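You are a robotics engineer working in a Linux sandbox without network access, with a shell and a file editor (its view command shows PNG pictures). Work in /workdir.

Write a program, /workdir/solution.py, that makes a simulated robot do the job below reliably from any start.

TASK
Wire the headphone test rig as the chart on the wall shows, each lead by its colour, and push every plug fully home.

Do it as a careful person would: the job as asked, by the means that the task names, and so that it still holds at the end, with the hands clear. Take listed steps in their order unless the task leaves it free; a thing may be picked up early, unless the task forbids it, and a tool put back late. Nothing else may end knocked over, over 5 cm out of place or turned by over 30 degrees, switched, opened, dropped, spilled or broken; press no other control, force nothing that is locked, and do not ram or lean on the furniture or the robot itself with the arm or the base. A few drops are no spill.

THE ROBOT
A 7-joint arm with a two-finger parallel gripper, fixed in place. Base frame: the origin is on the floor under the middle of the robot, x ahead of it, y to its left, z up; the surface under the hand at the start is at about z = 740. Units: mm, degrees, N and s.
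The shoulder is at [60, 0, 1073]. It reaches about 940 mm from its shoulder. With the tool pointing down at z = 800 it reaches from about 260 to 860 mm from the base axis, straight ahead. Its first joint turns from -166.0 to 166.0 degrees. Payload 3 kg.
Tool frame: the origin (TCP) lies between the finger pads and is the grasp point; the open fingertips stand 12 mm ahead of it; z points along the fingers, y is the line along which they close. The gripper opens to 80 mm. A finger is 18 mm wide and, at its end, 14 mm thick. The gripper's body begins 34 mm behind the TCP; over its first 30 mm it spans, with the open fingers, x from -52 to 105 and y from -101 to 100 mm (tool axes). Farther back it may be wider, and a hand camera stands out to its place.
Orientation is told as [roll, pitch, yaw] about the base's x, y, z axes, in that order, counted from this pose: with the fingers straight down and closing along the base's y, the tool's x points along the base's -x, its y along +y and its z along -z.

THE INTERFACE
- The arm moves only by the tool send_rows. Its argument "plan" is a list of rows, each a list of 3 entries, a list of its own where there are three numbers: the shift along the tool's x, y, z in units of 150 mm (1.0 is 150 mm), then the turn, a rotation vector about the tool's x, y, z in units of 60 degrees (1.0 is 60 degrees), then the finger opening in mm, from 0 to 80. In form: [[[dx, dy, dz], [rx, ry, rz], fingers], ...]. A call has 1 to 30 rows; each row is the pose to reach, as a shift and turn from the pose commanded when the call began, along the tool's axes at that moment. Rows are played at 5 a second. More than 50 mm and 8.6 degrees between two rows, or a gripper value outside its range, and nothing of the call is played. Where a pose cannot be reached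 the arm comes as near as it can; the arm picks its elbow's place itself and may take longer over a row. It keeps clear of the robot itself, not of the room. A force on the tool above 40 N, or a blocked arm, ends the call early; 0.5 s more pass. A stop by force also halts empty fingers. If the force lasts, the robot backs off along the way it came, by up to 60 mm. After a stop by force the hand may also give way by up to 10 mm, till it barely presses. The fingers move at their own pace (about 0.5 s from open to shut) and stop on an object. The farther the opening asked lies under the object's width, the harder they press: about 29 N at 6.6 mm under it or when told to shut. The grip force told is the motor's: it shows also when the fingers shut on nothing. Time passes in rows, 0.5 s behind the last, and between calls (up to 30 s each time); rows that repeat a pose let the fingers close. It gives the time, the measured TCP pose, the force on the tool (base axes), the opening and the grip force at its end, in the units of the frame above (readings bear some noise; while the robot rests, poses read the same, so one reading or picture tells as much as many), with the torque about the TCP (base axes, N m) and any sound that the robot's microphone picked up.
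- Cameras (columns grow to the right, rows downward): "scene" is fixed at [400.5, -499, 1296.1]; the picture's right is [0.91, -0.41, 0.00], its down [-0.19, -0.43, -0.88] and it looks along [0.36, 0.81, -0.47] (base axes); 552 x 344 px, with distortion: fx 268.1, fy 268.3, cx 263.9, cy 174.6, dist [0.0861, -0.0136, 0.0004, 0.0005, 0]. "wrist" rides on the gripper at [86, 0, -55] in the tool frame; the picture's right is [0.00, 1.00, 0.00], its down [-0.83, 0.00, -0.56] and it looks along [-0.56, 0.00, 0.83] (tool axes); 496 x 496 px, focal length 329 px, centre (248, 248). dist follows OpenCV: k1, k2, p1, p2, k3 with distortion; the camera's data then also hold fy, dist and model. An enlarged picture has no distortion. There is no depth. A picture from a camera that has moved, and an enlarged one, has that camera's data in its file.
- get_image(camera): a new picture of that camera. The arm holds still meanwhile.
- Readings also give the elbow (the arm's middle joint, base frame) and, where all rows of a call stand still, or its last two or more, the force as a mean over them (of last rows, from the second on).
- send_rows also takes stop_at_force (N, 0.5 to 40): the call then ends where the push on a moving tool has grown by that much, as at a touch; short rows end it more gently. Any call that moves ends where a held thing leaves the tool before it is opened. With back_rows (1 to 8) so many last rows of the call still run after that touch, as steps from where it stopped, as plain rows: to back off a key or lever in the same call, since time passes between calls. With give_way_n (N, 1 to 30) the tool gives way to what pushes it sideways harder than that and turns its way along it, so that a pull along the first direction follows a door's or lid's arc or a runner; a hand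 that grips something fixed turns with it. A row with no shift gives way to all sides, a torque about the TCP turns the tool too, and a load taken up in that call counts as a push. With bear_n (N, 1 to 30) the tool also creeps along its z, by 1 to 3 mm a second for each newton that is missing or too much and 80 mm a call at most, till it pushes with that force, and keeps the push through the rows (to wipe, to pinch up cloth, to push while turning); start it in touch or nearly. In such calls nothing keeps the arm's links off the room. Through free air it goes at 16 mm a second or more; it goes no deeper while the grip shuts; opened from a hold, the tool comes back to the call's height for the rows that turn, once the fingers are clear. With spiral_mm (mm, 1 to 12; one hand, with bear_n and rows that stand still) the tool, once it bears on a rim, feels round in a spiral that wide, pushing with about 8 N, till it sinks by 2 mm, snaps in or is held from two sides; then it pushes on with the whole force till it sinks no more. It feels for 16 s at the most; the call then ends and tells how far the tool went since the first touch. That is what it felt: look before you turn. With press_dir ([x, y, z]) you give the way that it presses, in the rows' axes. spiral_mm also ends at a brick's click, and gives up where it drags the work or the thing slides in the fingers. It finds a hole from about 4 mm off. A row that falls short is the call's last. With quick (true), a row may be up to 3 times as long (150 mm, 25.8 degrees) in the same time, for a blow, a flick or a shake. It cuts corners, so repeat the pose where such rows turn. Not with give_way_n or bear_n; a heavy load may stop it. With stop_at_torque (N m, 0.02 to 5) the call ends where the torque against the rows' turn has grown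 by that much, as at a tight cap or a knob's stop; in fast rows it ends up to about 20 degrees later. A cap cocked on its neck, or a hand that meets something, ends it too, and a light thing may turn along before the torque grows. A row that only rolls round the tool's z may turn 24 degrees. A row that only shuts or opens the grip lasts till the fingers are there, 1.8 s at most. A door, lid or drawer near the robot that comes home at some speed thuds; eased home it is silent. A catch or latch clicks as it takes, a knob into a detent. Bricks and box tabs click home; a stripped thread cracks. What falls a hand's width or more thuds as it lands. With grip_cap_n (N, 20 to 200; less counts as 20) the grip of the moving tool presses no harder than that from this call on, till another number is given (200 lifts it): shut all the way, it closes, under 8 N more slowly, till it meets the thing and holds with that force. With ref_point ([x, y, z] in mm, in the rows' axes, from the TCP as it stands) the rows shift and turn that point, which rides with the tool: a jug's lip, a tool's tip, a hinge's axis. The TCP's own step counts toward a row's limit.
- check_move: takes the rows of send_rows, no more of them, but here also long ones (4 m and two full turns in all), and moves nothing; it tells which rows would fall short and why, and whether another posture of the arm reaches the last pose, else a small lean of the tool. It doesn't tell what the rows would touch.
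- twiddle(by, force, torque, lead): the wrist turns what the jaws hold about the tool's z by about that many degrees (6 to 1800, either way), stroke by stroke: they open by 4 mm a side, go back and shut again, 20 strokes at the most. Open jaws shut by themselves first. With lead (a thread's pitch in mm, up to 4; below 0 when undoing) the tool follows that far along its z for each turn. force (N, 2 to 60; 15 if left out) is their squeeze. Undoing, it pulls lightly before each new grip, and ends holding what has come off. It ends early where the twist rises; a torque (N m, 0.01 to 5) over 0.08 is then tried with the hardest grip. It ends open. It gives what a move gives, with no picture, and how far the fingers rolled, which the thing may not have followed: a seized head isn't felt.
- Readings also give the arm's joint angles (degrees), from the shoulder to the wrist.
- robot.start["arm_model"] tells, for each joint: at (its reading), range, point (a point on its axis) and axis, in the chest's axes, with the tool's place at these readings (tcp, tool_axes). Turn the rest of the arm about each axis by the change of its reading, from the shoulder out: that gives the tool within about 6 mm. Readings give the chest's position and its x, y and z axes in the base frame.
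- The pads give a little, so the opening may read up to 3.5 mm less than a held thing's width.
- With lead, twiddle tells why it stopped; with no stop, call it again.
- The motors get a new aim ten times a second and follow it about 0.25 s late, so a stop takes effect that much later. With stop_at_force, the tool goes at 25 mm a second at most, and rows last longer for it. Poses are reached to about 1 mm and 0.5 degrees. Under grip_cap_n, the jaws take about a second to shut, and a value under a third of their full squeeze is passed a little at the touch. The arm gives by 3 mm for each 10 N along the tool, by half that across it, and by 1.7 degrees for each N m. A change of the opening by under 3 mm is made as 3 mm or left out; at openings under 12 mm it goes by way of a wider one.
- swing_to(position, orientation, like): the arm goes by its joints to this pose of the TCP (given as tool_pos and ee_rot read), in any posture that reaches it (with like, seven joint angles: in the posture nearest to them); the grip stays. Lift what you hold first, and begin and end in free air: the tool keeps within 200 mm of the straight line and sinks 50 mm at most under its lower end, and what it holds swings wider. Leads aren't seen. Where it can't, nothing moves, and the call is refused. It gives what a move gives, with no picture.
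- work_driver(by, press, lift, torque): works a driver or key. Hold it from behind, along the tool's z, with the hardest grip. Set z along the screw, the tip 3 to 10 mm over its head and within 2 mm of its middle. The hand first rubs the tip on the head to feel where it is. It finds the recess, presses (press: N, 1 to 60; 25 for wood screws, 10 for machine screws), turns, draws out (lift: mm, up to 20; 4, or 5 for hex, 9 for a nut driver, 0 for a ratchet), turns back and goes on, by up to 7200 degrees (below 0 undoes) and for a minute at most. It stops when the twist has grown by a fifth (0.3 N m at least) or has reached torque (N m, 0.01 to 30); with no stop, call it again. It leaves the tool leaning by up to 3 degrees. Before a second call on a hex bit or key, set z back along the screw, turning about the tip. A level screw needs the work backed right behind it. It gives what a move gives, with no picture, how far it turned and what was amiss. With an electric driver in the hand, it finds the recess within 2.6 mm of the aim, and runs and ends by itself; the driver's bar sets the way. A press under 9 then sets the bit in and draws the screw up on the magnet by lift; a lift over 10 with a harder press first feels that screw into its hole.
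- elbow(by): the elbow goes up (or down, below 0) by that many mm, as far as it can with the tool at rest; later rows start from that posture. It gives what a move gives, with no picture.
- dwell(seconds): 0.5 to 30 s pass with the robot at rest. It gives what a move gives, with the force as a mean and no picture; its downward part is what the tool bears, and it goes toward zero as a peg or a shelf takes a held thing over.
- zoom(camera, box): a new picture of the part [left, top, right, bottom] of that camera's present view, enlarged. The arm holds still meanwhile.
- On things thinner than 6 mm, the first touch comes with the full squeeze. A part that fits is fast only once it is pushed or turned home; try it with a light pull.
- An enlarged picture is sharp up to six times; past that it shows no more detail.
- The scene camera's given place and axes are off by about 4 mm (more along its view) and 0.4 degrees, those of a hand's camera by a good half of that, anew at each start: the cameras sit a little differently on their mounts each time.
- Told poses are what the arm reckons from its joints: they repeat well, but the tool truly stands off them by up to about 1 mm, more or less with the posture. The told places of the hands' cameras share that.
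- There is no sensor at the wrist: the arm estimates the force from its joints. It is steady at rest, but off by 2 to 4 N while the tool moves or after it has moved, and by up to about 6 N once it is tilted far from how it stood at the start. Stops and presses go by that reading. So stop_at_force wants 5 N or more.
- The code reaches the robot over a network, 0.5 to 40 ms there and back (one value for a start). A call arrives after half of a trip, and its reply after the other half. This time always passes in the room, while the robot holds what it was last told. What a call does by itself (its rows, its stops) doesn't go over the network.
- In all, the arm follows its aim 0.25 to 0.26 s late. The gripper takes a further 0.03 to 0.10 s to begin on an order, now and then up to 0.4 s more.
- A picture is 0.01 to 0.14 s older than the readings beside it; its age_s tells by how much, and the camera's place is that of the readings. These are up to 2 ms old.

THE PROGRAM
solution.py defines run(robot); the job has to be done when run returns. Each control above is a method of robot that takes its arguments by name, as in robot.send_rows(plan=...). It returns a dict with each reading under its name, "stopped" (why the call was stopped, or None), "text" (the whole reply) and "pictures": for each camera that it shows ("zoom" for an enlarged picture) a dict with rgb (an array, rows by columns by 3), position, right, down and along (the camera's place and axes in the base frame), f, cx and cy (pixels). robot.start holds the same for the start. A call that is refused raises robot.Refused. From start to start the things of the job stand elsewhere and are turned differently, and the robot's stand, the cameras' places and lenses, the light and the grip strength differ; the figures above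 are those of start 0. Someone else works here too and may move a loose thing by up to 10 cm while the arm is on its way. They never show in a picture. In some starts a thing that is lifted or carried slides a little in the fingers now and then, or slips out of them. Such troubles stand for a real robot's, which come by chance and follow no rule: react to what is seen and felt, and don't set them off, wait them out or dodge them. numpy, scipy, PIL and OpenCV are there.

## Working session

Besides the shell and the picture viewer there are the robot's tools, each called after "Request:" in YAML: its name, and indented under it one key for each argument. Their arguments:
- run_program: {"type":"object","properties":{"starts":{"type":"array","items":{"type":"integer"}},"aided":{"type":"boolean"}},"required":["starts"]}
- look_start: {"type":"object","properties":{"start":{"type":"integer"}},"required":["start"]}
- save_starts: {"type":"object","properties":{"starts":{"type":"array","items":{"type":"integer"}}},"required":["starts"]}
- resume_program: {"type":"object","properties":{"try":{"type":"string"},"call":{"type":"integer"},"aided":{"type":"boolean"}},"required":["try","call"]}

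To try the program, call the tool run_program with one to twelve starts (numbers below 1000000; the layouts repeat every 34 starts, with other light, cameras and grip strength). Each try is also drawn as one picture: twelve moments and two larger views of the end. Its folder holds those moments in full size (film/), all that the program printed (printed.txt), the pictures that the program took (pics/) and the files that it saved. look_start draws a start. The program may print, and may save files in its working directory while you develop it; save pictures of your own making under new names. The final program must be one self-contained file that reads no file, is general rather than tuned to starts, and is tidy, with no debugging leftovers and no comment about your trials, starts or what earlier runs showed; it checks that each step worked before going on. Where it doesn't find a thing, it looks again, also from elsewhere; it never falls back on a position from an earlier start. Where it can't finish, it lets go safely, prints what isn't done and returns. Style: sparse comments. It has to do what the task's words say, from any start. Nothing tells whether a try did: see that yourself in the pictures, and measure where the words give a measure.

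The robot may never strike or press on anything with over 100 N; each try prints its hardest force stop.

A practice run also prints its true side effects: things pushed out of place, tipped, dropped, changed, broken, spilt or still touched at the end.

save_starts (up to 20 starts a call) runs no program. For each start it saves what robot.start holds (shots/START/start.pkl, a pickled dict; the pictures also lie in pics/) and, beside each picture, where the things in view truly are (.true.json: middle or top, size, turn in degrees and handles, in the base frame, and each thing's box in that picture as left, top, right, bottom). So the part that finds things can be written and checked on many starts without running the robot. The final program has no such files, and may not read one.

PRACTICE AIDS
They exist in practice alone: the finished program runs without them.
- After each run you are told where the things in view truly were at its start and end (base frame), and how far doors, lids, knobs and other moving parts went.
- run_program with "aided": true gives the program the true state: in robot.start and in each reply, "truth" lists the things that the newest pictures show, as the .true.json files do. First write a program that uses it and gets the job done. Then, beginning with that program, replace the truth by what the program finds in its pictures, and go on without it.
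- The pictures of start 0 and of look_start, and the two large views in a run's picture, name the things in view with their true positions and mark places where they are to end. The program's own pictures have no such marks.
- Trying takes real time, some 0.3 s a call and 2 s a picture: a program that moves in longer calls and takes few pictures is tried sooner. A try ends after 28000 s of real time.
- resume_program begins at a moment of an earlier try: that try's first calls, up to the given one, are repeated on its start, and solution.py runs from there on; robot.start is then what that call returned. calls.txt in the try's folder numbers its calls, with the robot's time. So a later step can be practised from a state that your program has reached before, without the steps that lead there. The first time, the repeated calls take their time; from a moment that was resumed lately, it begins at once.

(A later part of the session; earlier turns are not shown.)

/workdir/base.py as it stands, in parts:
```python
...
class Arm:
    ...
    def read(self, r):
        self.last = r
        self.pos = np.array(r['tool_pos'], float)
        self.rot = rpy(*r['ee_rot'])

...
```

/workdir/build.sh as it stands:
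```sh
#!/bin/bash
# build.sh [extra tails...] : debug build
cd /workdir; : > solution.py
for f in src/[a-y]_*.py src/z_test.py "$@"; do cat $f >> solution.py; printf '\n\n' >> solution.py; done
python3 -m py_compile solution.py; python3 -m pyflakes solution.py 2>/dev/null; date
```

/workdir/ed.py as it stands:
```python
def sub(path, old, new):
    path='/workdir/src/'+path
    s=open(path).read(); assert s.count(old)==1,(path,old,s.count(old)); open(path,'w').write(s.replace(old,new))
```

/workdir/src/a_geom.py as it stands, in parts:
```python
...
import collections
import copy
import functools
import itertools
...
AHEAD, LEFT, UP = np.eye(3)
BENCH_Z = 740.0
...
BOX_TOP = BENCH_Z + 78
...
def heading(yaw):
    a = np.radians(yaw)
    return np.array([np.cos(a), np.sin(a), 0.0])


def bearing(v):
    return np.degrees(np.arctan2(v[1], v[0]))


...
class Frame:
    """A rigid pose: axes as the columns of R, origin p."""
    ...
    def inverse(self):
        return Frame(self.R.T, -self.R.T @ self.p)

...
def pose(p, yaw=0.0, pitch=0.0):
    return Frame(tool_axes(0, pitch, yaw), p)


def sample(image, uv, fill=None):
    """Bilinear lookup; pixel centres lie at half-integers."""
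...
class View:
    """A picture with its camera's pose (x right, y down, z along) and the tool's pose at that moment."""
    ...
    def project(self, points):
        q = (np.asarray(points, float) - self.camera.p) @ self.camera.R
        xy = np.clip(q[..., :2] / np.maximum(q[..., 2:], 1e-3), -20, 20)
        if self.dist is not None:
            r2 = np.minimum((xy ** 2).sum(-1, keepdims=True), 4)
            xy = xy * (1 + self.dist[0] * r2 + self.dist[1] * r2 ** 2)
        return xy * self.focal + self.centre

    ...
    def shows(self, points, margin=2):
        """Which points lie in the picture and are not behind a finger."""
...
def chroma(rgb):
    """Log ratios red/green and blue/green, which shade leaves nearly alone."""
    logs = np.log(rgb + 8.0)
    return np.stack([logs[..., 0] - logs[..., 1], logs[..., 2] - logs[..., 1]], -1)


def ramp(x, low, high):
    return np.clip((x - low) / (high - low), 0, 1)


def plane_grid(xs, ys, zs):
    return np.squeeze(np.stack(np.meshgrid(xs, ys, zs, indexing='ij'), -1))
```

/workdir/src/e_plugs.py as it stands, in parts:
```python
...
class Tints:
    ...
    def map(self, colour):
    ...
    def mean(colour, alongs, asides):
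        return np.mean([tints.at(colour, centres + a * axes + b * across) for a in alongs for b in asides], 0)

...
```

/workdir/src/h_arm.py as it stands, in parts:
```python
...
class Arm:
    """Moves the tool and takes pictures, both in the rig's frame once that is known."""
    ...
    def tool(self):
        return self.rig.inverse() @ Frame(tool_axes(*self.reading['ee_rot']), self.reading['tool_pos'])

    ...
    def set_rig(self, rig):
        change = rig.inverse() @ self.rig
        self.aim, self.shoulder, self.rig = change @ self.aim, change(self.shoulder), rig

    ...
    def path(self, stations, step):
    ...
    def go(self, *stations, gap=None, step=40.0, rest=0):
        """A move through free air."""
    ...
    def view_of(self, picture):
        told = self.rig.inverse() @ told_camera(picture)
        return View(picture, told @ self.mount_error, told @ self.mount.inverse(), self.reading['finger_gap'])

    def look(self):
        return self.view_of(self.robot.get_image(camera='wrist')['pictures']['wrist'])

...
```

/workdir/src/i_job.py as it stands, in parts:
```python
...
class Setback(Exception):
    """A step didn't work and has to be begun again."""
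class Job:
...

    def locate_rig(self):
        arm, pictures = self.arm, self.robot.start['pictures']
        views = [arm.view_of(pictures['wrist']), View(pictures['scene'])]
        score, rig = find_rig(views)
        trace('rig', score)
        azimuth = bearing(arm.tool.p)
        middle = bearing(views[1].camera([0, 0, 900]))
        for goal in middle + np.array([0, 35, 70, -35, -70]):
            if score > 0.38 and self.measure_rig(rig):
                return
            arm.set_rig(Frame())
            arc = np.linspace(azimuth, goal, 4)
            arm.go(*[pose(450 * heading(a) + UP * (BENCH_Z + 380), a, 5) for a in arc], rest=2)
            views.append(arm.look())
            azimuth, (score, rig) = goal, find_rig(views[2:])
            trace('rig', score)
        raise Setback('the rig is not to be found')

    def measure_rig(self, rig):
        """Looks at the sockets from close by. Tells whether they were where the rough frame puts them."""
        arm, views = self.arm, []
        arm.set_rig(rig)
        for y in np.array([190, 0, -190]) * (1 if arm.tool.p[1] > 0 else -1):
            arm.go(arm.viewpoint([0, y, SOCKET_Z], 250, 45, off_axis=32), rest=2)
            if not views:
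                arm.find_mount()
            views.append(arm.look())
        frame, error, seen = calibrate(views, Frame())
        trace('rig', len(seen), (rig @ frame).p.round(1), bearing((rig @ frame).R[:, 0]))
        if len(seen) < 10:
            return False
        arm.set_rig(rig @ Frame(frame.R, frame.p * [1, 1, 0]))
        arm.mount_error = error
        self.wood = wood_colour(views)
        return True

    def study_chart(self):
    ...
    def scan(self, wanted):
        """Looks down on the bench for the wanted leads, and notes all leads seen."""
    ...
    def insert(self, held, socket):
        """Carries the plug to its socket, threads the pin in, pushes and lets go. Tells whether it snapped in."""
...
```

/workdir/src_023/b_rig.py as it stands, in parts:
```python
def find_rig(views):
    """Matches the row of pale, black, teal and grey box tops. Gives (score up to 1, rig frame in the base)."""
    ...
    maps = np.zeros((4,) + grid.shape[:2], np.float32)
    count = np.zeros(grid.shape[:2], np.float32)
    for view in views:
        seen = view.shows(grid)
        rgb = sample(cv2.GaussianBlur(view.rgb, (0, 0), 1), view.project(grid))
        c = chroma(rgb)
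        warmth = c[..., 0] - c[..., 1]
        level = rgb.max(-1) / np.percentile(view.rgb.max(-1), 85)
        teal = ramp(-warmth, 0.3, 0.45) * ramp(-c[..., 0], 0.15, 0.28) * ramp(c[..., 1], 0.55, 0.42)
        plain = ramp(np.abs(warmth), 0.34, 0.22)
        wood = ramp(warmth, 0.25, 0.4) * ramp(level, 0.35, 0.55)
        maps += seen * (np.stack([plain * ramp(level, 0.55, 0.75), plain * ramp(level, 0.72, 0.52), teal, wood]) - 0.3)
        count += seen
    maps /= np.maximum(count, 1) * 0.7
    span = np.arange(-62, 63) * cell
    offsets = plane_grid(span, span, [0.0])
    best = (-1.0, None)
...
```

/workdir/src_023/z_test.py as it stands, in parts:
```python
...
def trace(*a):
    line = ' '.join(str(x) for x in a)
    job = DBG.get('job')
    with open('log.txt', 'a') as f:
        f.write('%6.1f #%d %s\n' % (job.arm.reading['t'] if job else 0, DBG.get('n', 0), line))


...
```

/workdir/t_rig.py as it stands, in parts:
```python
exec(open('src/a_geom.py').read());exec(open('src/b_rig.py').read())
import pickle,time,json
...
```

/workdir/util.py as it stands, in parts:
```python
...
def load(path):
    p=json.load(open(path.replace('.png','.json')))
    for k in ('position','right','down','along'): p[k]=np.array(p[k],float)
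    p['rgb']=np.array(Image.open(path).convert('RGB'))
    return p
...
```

```bash
cd /workdir && cat dbg.py; sed -n 30,160p src/a_geom.py; cat src/c_calib.py src/d_chart.py; python3 - <<'EOF'
from PIL import Image
import numpy as np
ims=[Image.open(f'runs/026_start153/pics/{n}.png').convert('RGB') for n in ('000_scene','000_wrist','003_wrist')]
ims=[i.resize((int(i.width*344/i.height),344)) for i in ims]
Image.fromarray(np.hstack([np.array(i) for i in ims])).save('view/m.png')
EOF
```

```text
import sys,glob,os
from util import *
def trace(*a): os.environ.get("V") and print(*a)
def compare(*a): pass
for f in sorted(glob.glob('/workdir/src/[a-y]_*.py')): exec(open(f).read())
def pics(run):
    d=pickle.load(open(f'runs/{run}/dbg.pkl','rb'))
    fs=sorted(glob.glob(f'runs/{run}/pics/*.png'),key=lambda f:int(os.path.basename(f).split('_')[0]))[2:]
    return {p['n']:dict(p,file=f) for p,f in zip(d['pics'],fs)}
def getview(p):
    pic=load(p['file']); t=Frame(*p['rig']).inverse()@told_camera(pic)
    return View(pic,t@Frame(*p['err']),t@Frame(*p['mount']).inverse(),p['gap'])
def label(im,s,size):
    im=cv2.resize(im,(size,size),interpolation=cv2.INTER_AREA); cv2.putText(im,str(s),(3,16),0,0.55,(255,0,255),2); return im
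if __name__=='__main__' and sys.argv[2] in('scans','grasps'):
    ims=pickle.load(open(f'runs/{sys.argv[1]}/dbg.pkl','rb'))[sys.argv[2]]
    if len(sys.argv)>3: ims=eval('ims[%s]'%sys.argv[3])
    if sys.argv[2]=='scans': montage(ims,4 if len(ims)>9 else 3,'view/m.png',(420,187) if len(ims)>9 else (550,245))
    else: montage(ims,7,'view/m.png')
elif __name__=='__main__':
    P=pics(sys.argv[1]); sel=sys.argv[2]; size=int(sys.argv[3]) if len(sys.argv)>3 else 330
    if sel=='full': ns=[n for n in P if P[n]['name']=='get_image' and n>14]
    elif '-' in sel: a,b=map(int,sel.split('-')); ns=[n for n in P if a<=n<=b]
    else: ns=[int(x) for x in sel.split(',')]
    montage([label(load(P[n]['file'])['rgb'],n,size) for n in ns],min(len(ns),1660//size),'view/m.png')


def heading(yaw):
    a = np.radians(yaw)
    return np.array([np.cos(a), np.sin(a), 0.0])


def bearing(v):
    return np.degrees(np.arctan2(v[1], v[0]))


def wrap(angle):
    return (angle + 180) % 360 - 180


def turn(rotvec):
    return Rotation.from_rotvec(rotvec, degrees=True).as_matrix()


def turn_of(matrix):
    return Rotation.from_matrix(matrix).as_rotvec(degrees=True)


def tool_axes(roll, pitch, yaw):
    return Rotation.from_euler('xyz', [roll, pitch, yaw], degrees=True).as_matrix() @ np.diag([-1.0, 1.0, -1.0])


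class Frame:
    """A rigid pose: axes as the columns of R, origin p."""

    def __init__(self, R=None, p=(0, 0, 0)):
        self.R = np.eye(3) if R is None else R
        self.p = np.array(p, float)

    def __matmul__(self, other):
        return Frame(self.R @ other.R, self.R @ other.p + self.p)

    def __call__(self, points):
        return np.asarray(points, float) @ self.R.T + self.p

    def inverse(self):
        return Frame(self.R.T, -self.R.T @ self.p)

    def shifted(self, by):
        return Frame(self.R, self.p + by)

    def at_height(self, z):
        return Frame(self.R, [*self.p[:2], z])


def pose(p, yaw=0.0, pitch=0.0):
    return Frame(tool_axes(0, pitch, yaw), p)


def sample(image, uv, fill=None):
    """Bilinear lookup; pixel centres lie at half-integers."""
    uv = np.asarray(uv, np.float32)
    flat = uv.reshape(-1, 2) - 0.5
    count = len(flat)
    width = min(count, 1023) + 1
    grid = np.resize(flat, (count // width + 1, width, 2))
    mode = cv2.BORDER_REPLICATE if fill is None else cv2.BORDER_CONSTANT
    out = cv2.remap(image, grid, None, cv2.INTER_LINEAR, borderMode=mode, borderValue=(fill or 0,) * 4)
    return out.reshape((-1,) + image.shape[2:])[:count].reshape(uv.shape[:-1] + image.shape[2:])


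class View:
    """A picture with its camera's pose (x right, y down, z along) and the tool's pose at that moment."""

    def __init__(self, picture, camera=None, tool=None, gap=None):
        self.rgb = np.asarray(picture['rgb'], np.float32)
        self.camera = camera or told_camera(picture)
        self.focal = np.array([picture['f'], picture.get('fy', picture['f'])], float)
        self.centre = np.array([picture['cx'], picture['cy']], float)
        self.dist = picture.get('dist')
        self.tool, self.gap = tool, gap
        self.size = np.array(self.rgb.shape[1::-1])

    def project(self, points):
        q = (np.asarray(points, float) - self.camera.p) @ self.camera.R
        xy = np.clip(q[..., :2] / np.maximum(q[..., 2:], 1e-3), -20, 20)
        if self.dist is not None:
            r2 = np.minimum((xy ** 2).sum(-1, keepdims=True), 4)
            xy = xy * (1 + self.dist[0] * r2 + self.dist[1] * r2 ** 2)
        return xy * self.focal + self.centre

    def rays(self, uv):
        xy = (np.asarray(uv, float) - self.centre) / self.focal
        return np.concatenate([xy, np.ones_like(xy[..., :1])], -1) @ self.camera.R.T

    def on_plane(self, uv, axis, level):
        d = self.rays(uv)
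        return self.camera.p + d * (level - self.camera.p[axis]) / d[..., axis:axis + 1]

    def shows(self, points, margin=2):
        """Which points lie in the picture and are not behind a finger."""
        uv = self.project(points)
        seen = ((uv > margin) & (uv < self.size - margin)).all(-1)
        if self.tool is None:
            return seen
        to_tool = self.tool.inverse()
        eye, d = to_tool(self.camera.p), (np.asarray(points) - self.camera.p) @ self.tool.R
        run = np.minimum(d[..., :1], -1e-6)
        near, far = eye + d * (9 - eye[0]) / run, eye + d * (-9 - eye[0]) / run
        return seen & ~((near[..., 2] < 13.5) & (np.abs(far[..., 1]) > 0.47 * self.gap))


def told_camera(picture):
    axes = np.column_stack([picture['right'], picture['down'], picture['along']])
    return Frame(Rotation.from_matrix(axes).as_matrix(), picture['position'])


def chroma(rgb):
    """Log ratios red/green and blue/green, which shade leaves nearly alone."""
    logs = np.log(rgb + 8.0)
    return np.stack([logs[..., 0] - logs[..., 1], logs[..., 2] - logs[..., 1]], -1)


def ramp(x, low, high):
    return np.clip((x - low) / (high - low), 0, 1)


def plane_grid(xs, ys, zs):
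    return np.squeeze(np.stack(np.meshgrid(xs, ys, zs, indexing='ij'), -1))
PAD_HALF, PAD_THICK, PAD_BACK, PAD_FRONT = 9.66, 8.93, -4.99, 8.87


def pad_lines(gap):
    """Edges of the black finger pads in the tool frame: (start, end, way out of the pad)."""
    x, back, front = PAD_HALF, PAD_BACK, PAD_FRONT
    lines = []
    for side in (-1, 1):
        inner, outer = side * (gap / 2 + 2.5), side * (gap / 2 + PAD_THICK)
        short = outer - side * 1.5
        lines += [([x, outer, front - 1.5], [x, outer, back + 1.5], [0, side, 0]),
                  ([x - 2, outer, back], [2 - x, outer, back], [0, side, 0]),
                  ([x, inner, front], [x, short, front], [0, 0, 1]),
                  ([-x, inner, back], [-x, short, back], [0, 0, -1])]
    return np.array(lines, float)


def edge_normals(view, points, along, outward):
    uv = view.project(points)
    tangent = unit(view.project(points + 0.05 * along) - uv)
    normal = np.stack([-tangent[..., 1], tangent[..., 0]], -1)
    return uv, normal * np.sign(((view.project(points + 0.05 * outward) - uv) * normal).sum(-1, keepdims=True))


def peak_of(values):
    """Place and height of the highest value along the last axis, finer than a sample."""
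    k = np.clip(values.argmax(-1), 1, values.shape[-1] - 2)[..., None]
    a, b, c = (np.take_along_axis(values, k + d, -1)[..., 0] for d in (-1, 0, 1))
    return k[..., 0] + np.clip((c - a) / np.maximum(2 * (2 * b - a - c), 1e-9), -1, 1), b


def find_pad_edges(view):
    """Gives (points in the tool frame, pixels on their edges, edge normals)."""
    lines = pad_lines(view.gap)
    local = lines[:, :1] + np.linspace(0, 1, 15)[:, None] * (lines[:, 1:2] - lines[:, :1])
    R = view.tool.R
    uv, normal = edge_normals(view, view.tool(local), (lines[:, 1:2] - lines[:, :1]) @ R.T, lines[:, 2:] @ R.T)
    grey = view.rgb.mean(-1)
    logs = np.log(cv2.GaussianBlur(grey, (0, 0), 0.8) + 10)
    steps = np.arange(-3, 3.01, 0.25)
    shifts = plane_grid(np.arange(-20, 21), np.arange(-20, 21), [0])[..., :2].reshape(-1, 1, 1, 2)
    for finger in (slice(0, 4), slice(4, 8)):
        at, n = uv[finger] + shifts, normal[finger]
        contrast = np.minimum(sample(logs, at + 2 * n) - sample(logs, at - 2 * n), 0.5)
        uv[finger] += shifts[contrast.mean((1, 2)).argmax()]
    profile = sample(grey, uv[:, :, None] + steps[:, None] * normal[:, :, None]).mean(1)
    place, strength = peak_of(ndimage.gaussian_filter1d(profile, 3, order=1, mode='nearest'))
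    found = uv[:, 7] + (steps[0] + 0.25 * place)[:, None] * normal[:, 7]
    clear = strength > 1.5
    return local[clear, 7], found[clear], normal[clear, 7]


def ring_template(socket, cell):
    axis = np.arange(-int(8.5 / cell), int(8.5 / cell) + 1) * cell
    r = np.hypot(*np.meshgrid(axis, axis))
    bore = 3.8 if socket in WIDE_SOCKETS else 2.4
    shape = ramp(r, bore - 0.2, bore + 0.6) * ramp(r, 6.7, 6.3)
    if socket not in DARK_PANELS:
        shape += 0.9 * ramp(r, 6.6, 7.0)
    return cv2.GaussianBlur(shape.astype(np.float32), (0, 0), 1.2)


def ring_scores(view, rig, socket, span, cell):
    """How well a socket's ring matches at places on the panel round it. Gives (scores, places)."""
    template = ring_template(socket, cell)
    edge, half = len(template) // 2, int(span / cell)
    axis = np.arange(-half - edge, half + edge + 1) * cell
    grid = rig(plane_grid([0], SOCKET_Y[socket] + axis, SOCKET_Z + axis))
    scores = cv2.matchTemplate(sample(view.rgb.mean(-1), view.project(grid)), template, cv2.TM_CCOEFF_NORMED)
    whole = cv2.erode(view.shows(grid).astype(np.uint8), np.ones(template.shape, np.uint8))
    inner = (slice(edge, -edge),) * 2
    return scores * whole[inner], grid[inner]


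def best_place(scores, places):
    i, j = np.unravel_index(scores.argmax(), scores.shape)
    at = np.array([peak_of(scores[i])[0], peak_of(scores[:, j])[0]]) + 0.5
    return sample(places.astype(np.float32), at).astype(float), scores[i, j]


def align_rig(views, rig):
    """Slides and turns a rough rig frame until its row of sockets falls on the rings seen."""
    tries = plane_grid(np.arange(-30, 31, 2.0), np.arange(-30, 31, 2.0), np.arange(-7, 7.1, 0.5)).reshape(-1, 3)
    angle = np.radians(tries[:, 2])
    total = np.zeros(len(tries))
    cell, span = 0.7, 63
    for view in views:
        eye = rig.inverse()(view.camera.p)
        for socket, y in enumerate(SOCKET_Y):
            scores = ring_scores(view, rig, socket, span, cell)[0]
            scores = cv2.dilate(ramp(scores, 0.45, 0.8), np.ones((7, 7), np.uint8))
            at = np.column_stack([tries[:, 0] - y * np.sin(angle), tries[:, 1] + y * np.cos(angle), SOCKET_Z + 0 * angle])
            hit = eye + (at - eye) * eye[0] / (eye[0] - at[:, :1]) - [0, y, SOCKET_Z]
            total += sample(cv2.GaussianBlur(scores, (0, 0), 2), hit[:, :0:-1] / cell + len(scores) / 2, fill=0)
    dx, dy, yaw = tries[total.argmax()]
    return rig @ Frame(turn(UP * yaw), (dx, dy, 0))


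def calibrate(views, rig):
    """Fits the rig's frame and the hand camera's mounting error to the sockets and the finger pads.

    Gives (rig frame, mounting error, the sockets that were seen where the fit puts them)."""
    told = [view.camera for view in views]
    blend = copy.copy(views[0])
    blend.rgb = np.mean([view.rgb for view in views], 0)
    pads, pad_uv, pad_normal = find_pad_edges(blend)
    views = [copy.copy(view) for view in views]

    def apply(x):
        error = Frame(turn(x[3:6]), x[:3])
        for view, camera in zip(views + [blend], told + told[:1]):
            view.camera = camera @ error
        return rig @ Frame(turn(UP * x[9]), x[6:9]), error

    def misfit(x, rings):
        frame = apply(x)[0]
        parts = [x / [2, 2, 3, 0.3, 0.3, 0.3, 20, 20, 1.0, 5],
                 ((blend.project(blend.tool(pads)) - pad_uv) * pad_normal).sum(1) / 0.3]
        parts += [(view.project(frame(socket_place(socket))) - uv) / 0.5 for view, socket, uv in rings]
        return np.concatenate(parts)

    x = least_squares(misfit, np.zeros(10), args=([],), loss='soft_l1').x
    apply(x)
    rig = align_rig(views, rig)
    for span in (8, 4):
        frame, rings = apply(x)[0], []
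        for view in views:
            for socket in range(12):
                place, score = best_place(*ring_scores(view, frame, socket, span, 0.5))
                if score > 0.65:
                    rings.append((view, socket, view.project(place)))
        x = least_squares(misfit, x, args=(rings,), loss='soft_l1', f_scale=2).x
    frame, error = apply(x)
    seen = {socket for view, socket, uv in rings if np.abs(view.project(frame(socket_place(socket))) - uv).max() < 2}
    trace('calibrate', x.round(2), len(rings), misfit(x, rings)[10 + len(pads):].std() * 0.5, misfit(x, rings)[10:10 + len(pads)].round(1))
    return frame, error, seen


def socket_place(socket):
    return np.array([0.0, SOCKET_Y[socket], SOCKET_Z])
# Chroma of each lead, counted from that of the bench's wood.
COLOURS = {'white': (-0.16, 0.29), 'red': (0.89, 0.15), 'blue': (-0.57, 0.89),
           'yellow': (-0.02, -0.91), 'green': (-0.73, -0.20), 'orange': (0.41, -0.41)}
WALL_X = 260


def wood_colour(views):
    bench = plane_grid(np.arange(-300, -20, 8), np.arange(-400, 400, 8), [BENCH_Z])
    return np.median(np.concatenate([sample(view.rgb, view.project(bench[view.shows(bench)])) for view in views]), 0)


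def read_chart(view, wood):
    """Finds the chart's row of dots, spaced like the sockets and two of a colour. Gives {colour: its two sockets}, or None."""
    cell = 1.5
    wall = plane_grid([WALL_X], np.arange(-450, 450, cell), np.arange(BOX_TOP, BOX_TOP + 450, cell))
    rgb = cv2.GaussianBlur(sample(view.rgb, view.project(wall)), (0, 0), 1.5)
    logs = cv2.blur(np.log(rgb + 20), (5, 5))
    contrast = np.minimum(*(np.linalg.norm(logs - np.roll(logs, side, 0), axis=-1) for side in (-9, 9)))
    contrast = np.where(view.shows(wall), np.minimum(contrast, 1.2), -20)
    tints = chroma(rgb) - chroma(wood)
    nearest = np.linalg.norm(tints[..., None, :] - np.array(list(COLOURS.values())), axis=-1).argmin(-1)
    layers = np.dstack([contrast] + [nearest == k for k in range(len(COLOURS))])
    best, wiring = 5, None
    for scale in np.arange(0.5, 0.9, 0.01):
        dots = np.round((SOCKET_Y - SOCKET_Y[-1]) * scale / cell).astype(int)
        sums = sum(layers[dot:len(layers) - dots[0] + dot] for dot in dots)
        score = sums[..., 0] * (sums[..., 1:] == 2).all(-1)
        if score.max() > best:
            best, (across, height) = score.max(), np.unravel_index(score.argmax(), score.shape)
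            row = nearest[across + dots, height]
            wiring = {colour: np.flatnonzero(row == k).tolist() for k, colour in enumerate(COLOURS)}
    return wiring
```

View /workdir/view/m.png

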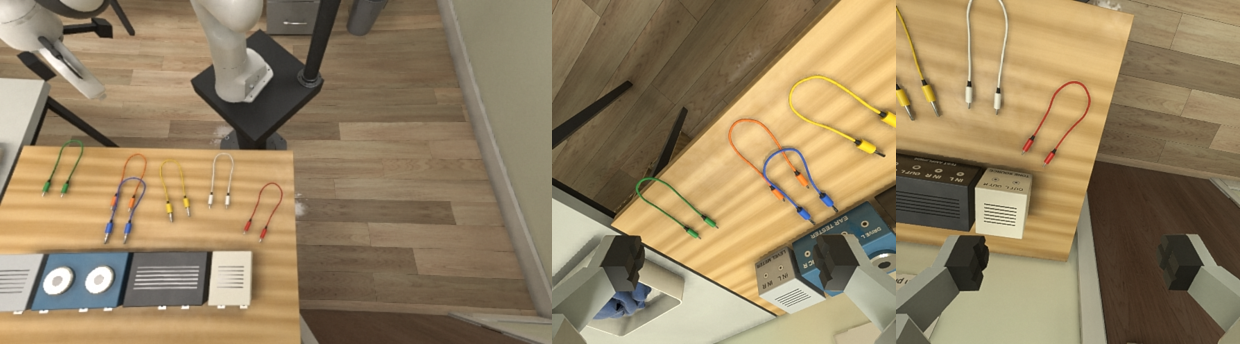

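```bash
cd /workdir && cat > rigtest.py <<'EOF'
from dbg import *
from multiprocessing import Pool
import re
def known():
    K={}
    for r in sorted(glob.glob('runs/0[12]*')):
        if os.path.exists(r+'/dbg.pkl'):
            s=int(r.split('start')[1])%34
            if s in K: continue
            try: P=pickle.load(open(r+'/dbg.pkl','rb')).get('pics',[])
            except Exception: continue
            if len(P)>20: K[s]=P[-1]['rig']
    return K
if not os.path.exists('rigs.pkl'): pickle.dump(known(),open('rigs.pkl','wb'))
K=pickle.load(open('rigs.pkl','rb'))
class R: pass
def views_of(s):
    r=R(); r.start=pickle.load(open(f'shots/{s}/start.pkl','rb')); arm=Arm(r); P=r.start['pictures']
    return [arm.view_of(P['wrist']),View(P['scene'])]
def one(s):
    cv2.setNumThreads(1)
    score,rig=find_rig(views_of(s)); e=Frame(*K[s%34]).inverse()@rig
    return s,round(score,2),e.p[:2].round().tolist(),round(bearing(e.R[:,0]))
if __name__=='__main__':
    S=sorted(int(os.path.basename(f)) for f in glob.glob('shots/*'))
    out=Pool(os.cpu_count()).map(one,S)
    out.sort(key=lambda o:o[1])
    print(*out[:14],sep='\n'); print('bad',[o for o in out if max(map(abs,o[2]))>22 or abs(o[3])>5]); print('median',out[len(out)//2][1])
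EOF
nproc; time python3 rigtest.py; python3 - <<'EOF'
import pickle,numpy as np
K=pickle.load(open('/workdir/rigs.pkl','rb'))
print({s:(K[s][1][:2].round().tolist(),round(np.degrees(np.arctan2(K[s][0][1,0],K[s][0][0,0])))) for s in sorted(K)})
EOF
```

```text
2
(153, 0.32, [17.0, 8.0], 0)
(220, 0.32, [-21.0, -13.0], 0)
(185, 0.33, [-4.0, 13.0], 0)
(207, 0.35, [13.0, -4.0], 3)
(210, 0.38, [8.0, 0.0], 0)
(179, 0.41, [-4.0, 13.0], 0)
(255, 0.43, [-30.0, 21.0], -6)
(3, 0.46, [0.0, 0.0], 0)
(224, 0.46, [-4.0, 4.0], 0)
(247, 0.46, [-0.0, 8.0], 0)
(4, 0.48, [0.0, 0.0], 0)
(173, 0.48, [0.0, 0.0], 0)
(7, 0.49, [0.0, 0.0], 0)
(14, 0.49, [0.0, 0.0], 0)
bad [(255, 0.43, [-30.0, 21.0], -6), (216, 0.59, [-38.0, -13.0], 3), (250, 0.63, [-25.0, -17.0], 0), (180, 0.66, [29.0, -6.0], -3), (278, 0.66, [25.0, 8.0], 0)]
median 0.63
{0: ([552.0, 396.0], 45), 1: ([594.0, 366.0], 45), 2: ([588.0, 432.0], 45), 3: ([552.0, 396.0], 45), 4: ([696.0, 330.0], 45), 5: ([582.0, 432.0], 45), 6: ([576.0, 342.0], 45), 7: ([720.0, -156.0], 0), 8: ([624.0, 396.0], 45), 9: ([594.0, 288.0], 45), 10: ([684.0, 312.0], 48), 11: ([690.0, 402.0], 45), 12: ([624.0, 474.0], 45), 13: ([600.0, 360.0], 45), 14: ([516.0, 360.0], 45), 15: ([702.0, 252.0], 45), 16: ([552.0, 396.0], 45), 17: ([624.0, 246.0], 45), 18: ([624.0, 330.0], 45), 19: ([582.0, 426.0], 45), 20: ([630.0, 324.0], 45), 21: ([660.0, 438.0], 45), 22: ([654.0, 432.0], 45), 23: ([726.0, 276.0], 48)}
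real	2m21.864s
user	4m35.644s
sys	0m3.048s
```

```bash
cd /workdir && sed -i "s|sorted(glob.glob('runs/0\[12\]\*'))|sorted(glob.glob('runs/0[12]*'))[::-1]|" rigtest.py && rm rigs.pkl && python3 - <<'EOF'
from rigtest import *
print({s:(K[s][1][:2].round().tolist(),round(np.degrees(np.arctan2(K[s][0][1,0],K[s][0][0,0])))) for s in sorted(K)})
S=sorted(int(os.path.basename(f)) for f in glob.glob('shots/*'))
parts=dict(teal=np.concatenate([plane_grid([12,16,104,108],np.arange(-180,-15,5),[BOX_TOP]).reshape(-1,3)]),black=plane_grid([14,20,100,106],np.arange(20,180,5),[BOX_TOP]).reshape(-1,3),
 pale=plane_grid([14,20,100,106],np.arange(215,290,5),[BOX_TOP]).reshape(-1,3),grey=plane_grid([14,20,100,106],-np.arange(215,290,5),[BOX_TOP]).reshape(-1,3),wood=plane_grid(np.arange(-300,-100,10),np.arange(-300,300,10),[BENCH_Z]).reshape(-1,3))
rows={k:[] for k in parts}
for s in S:
    F=Frame(*K[s%34])
    for v in views_of(s):
        for k,p in parts.items():
            q=F(p); m=v.shows(q)
            if m.mean()>0.6:
                rgb=np.median(sample(v.rgb,v.project(q[m])),0); c=chroma(rgb)
                rows[k].append([c[0],c[1],c[0]-c[1],rgb.max()/np.percentile(v.rgb.max(-1),85)])
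                if s in (153,220,185,207,210) and k=='teal': print(s,v.size,np.round(rows[k][-1],2))
for k in rows: print(k,len(rows[k])); print(np.percentile(rows[k],[2,10,50,90,98],axis=0).round(2).T)
EOF
```

```text
{0: ([556.0, 399.0], 45), 1: ([592.0, 363.0], 45), 2: ([593.0, 433.0], 45), 3: ([556.0, 399.0], 45), 4: ([697.0, 327.0], 45), 5: ([591.0, 433.0], 45), 6: ([591.0, 363.0], 45), 7: ([725.0, -162.0], 0), 8: ([627.0, 396.0], 45), 9: ([592.0, 292.0], 45), 10: ([697.0, 328.0], 45), 11: ([698.0, 396.0], 45), 12: ([627.0, 468.0], 45), 13: ([592.0, 362.0], 45), 14: ([521.0, 363.0], 45), 15: ([698.0, 257.0], 45), 16: ([556.0, 399.0], 45), 17: ([627.0, 256.0], 45), 18: ([628.0, 327.0], 45), 19: ([592.0, 433.0], 45), 20: ([627.0, 327.0], 45), 21: ([662.0, 434.0], 45), 22: ([663.0, 433.0], 45), 23: ([733.0, 292.0], 45)}
153 [552 344] [-0.22  0.12 -0.34  0.75]
185 [552 344] [-0.   -0.14  0.13  0.55]
207 [496 496] [-0.24  0.09 -0.33  0.51]
207 [552 344] [-0.32  0.12 -0.44  0.62]
210 [552 344] [ 0.02 -0.19  0.21  0.64]
220 [552 344] [-0.04 -0.11  0.08  0.63]
teal 159
[[-0.42 -0.38 -0.32 -0.25 -0.05]
 [-0.09  0.09  0.14  0.19  0.22]
 [-0.6  -0.56 -0.45 -0.35  0.05]
 [ 0.5   0.54  0.62  0.75  0.8 ]]
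black 143
[[-0.07 -0.05 -0.    0.04  0.06]
 [-0.13 -0.1  -0.05  0.    0.04]
 [-0.09 -0.03  0.04  0.14  0.19]
 [ 0.31  0.32  0.35  0.46  0.52]]
pale 121
[[-0.02 -0.02  0.02  0.05  0.07]
 [-0.19 -0.15 -0.11 -0.08 -0.05]
 [ 0.03  0.07  0.13  0.2   0.24]
 [ 0.89  0.97  1.05  1.16  1.19]]
grey 165
[[-0.07 -0.05 -0.01  0.03  0.06]
 [-0.13 -0.09 -0.04 -0.    0.03]
 [-0.07 -0.03  0.03  0.11  0.2 ]
 [ 0.77  0.87  0.94  1.05  1.1 ]]
wood 182
[[ 0.12  0.14  0.18  0.22  0.24]
 [-0.47 -0.44 -0.39 -0.33 -0.27]
 [ 0.4   0.48  0.57  0.66  0.7 ]
 [ 0.88  0.91  0.96  1.01  1.06]]
```

```bash
cd /workdir && cat > p.py <<'EOF'
import sys,re; sys.path.insert(0,'/workdir')
from ed import sub
sub('b_rig.py', "ramp(-warmth, 0.3, 0.45) * ramp(-c[..., 0], 0.15, 0.28)", "ramp(-warmth, 0.2, 0.35) * ramp(-c[..., 0], 0.1, 0.22)")
s=open('src/i_job.py').read()
a,b=s.index('    def locate_rig'),s.index('    def measure_rig')
s=s[:a]+'''    def locate_rig(self):
        """Looks from high up toward where the rig seems to be, then all round, till its sockets are found."""
        arm, pictures, views = self.arm, self.robot.start['pictures'], []
        guess = find_rig([arm.view_of(pictures['wrist']), View(pictures['scene'])])[1]
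        for azimuth in bearing(guess.p), 20, 55, 90, -15, -50, -85:
            arm.set_rig(Frame())
            with contextlib.suppress(Blocked):
                arc = np.linspace(bearing(arm.tool.p), azimuth, 4)
                arm.go(*[pose(450 * heading(a) + UP * (BENCH_Z + 380), a, -10) for a in arc], rest=2)
                views.append(arm.look())
                score, rig = find_rig(views)
                trace('rough rig', round(score, 2), rig.p, bearing(rig.R[:, 0]))
                if score > 0.35 and self.measure_rig(rig, max(11 - len(views), 7)):
                    return
        raise Setback('the rig is not to be found')

'''+s[b:]
open('src/i_job.py','w').write(s)
sub('i_job.py', "def measure_rig(self, rig):", "def measure_rig(self, rig, enough):")
sub('i_job.py', "Tells whether they were where", "Tells whether enough of them were where")
sub('i_job.py', "if len(seen) < 10:", "if len(seen) < enough:")
sub('a_geom.py', "import copy\n", "import contextlib\nimport copy\n")
EOF
python3 p.py
cat > src/zz_exp.py <<'EOF'


def exp_work(self):
    self.locate_rig()
    self.study_chart()
    self.scan(list(self.wiring))
    trace('FAULT survey', self.wiring == dict(white=[0, 2], red=[1, 3], blue=[4, 6], yellow=[5, 7], green=[8, 10], orange=[9, 11]),
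          {c: round(float(np.linalg.norm(l.tails[1][-1] - l.tails[0][-1]))) for c, l in self.leads.items()})


Job.work, Job.finish = exp_work, lambda self: None
EOF
./build.sh src/zz_exp.py; cat runs/0[12]*/log.txt | grep -E " rig [0-9]+ " | awk '{print $4}' | sort | uniq -c
```

```text
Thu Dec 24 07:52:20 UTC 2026
     88 12
```

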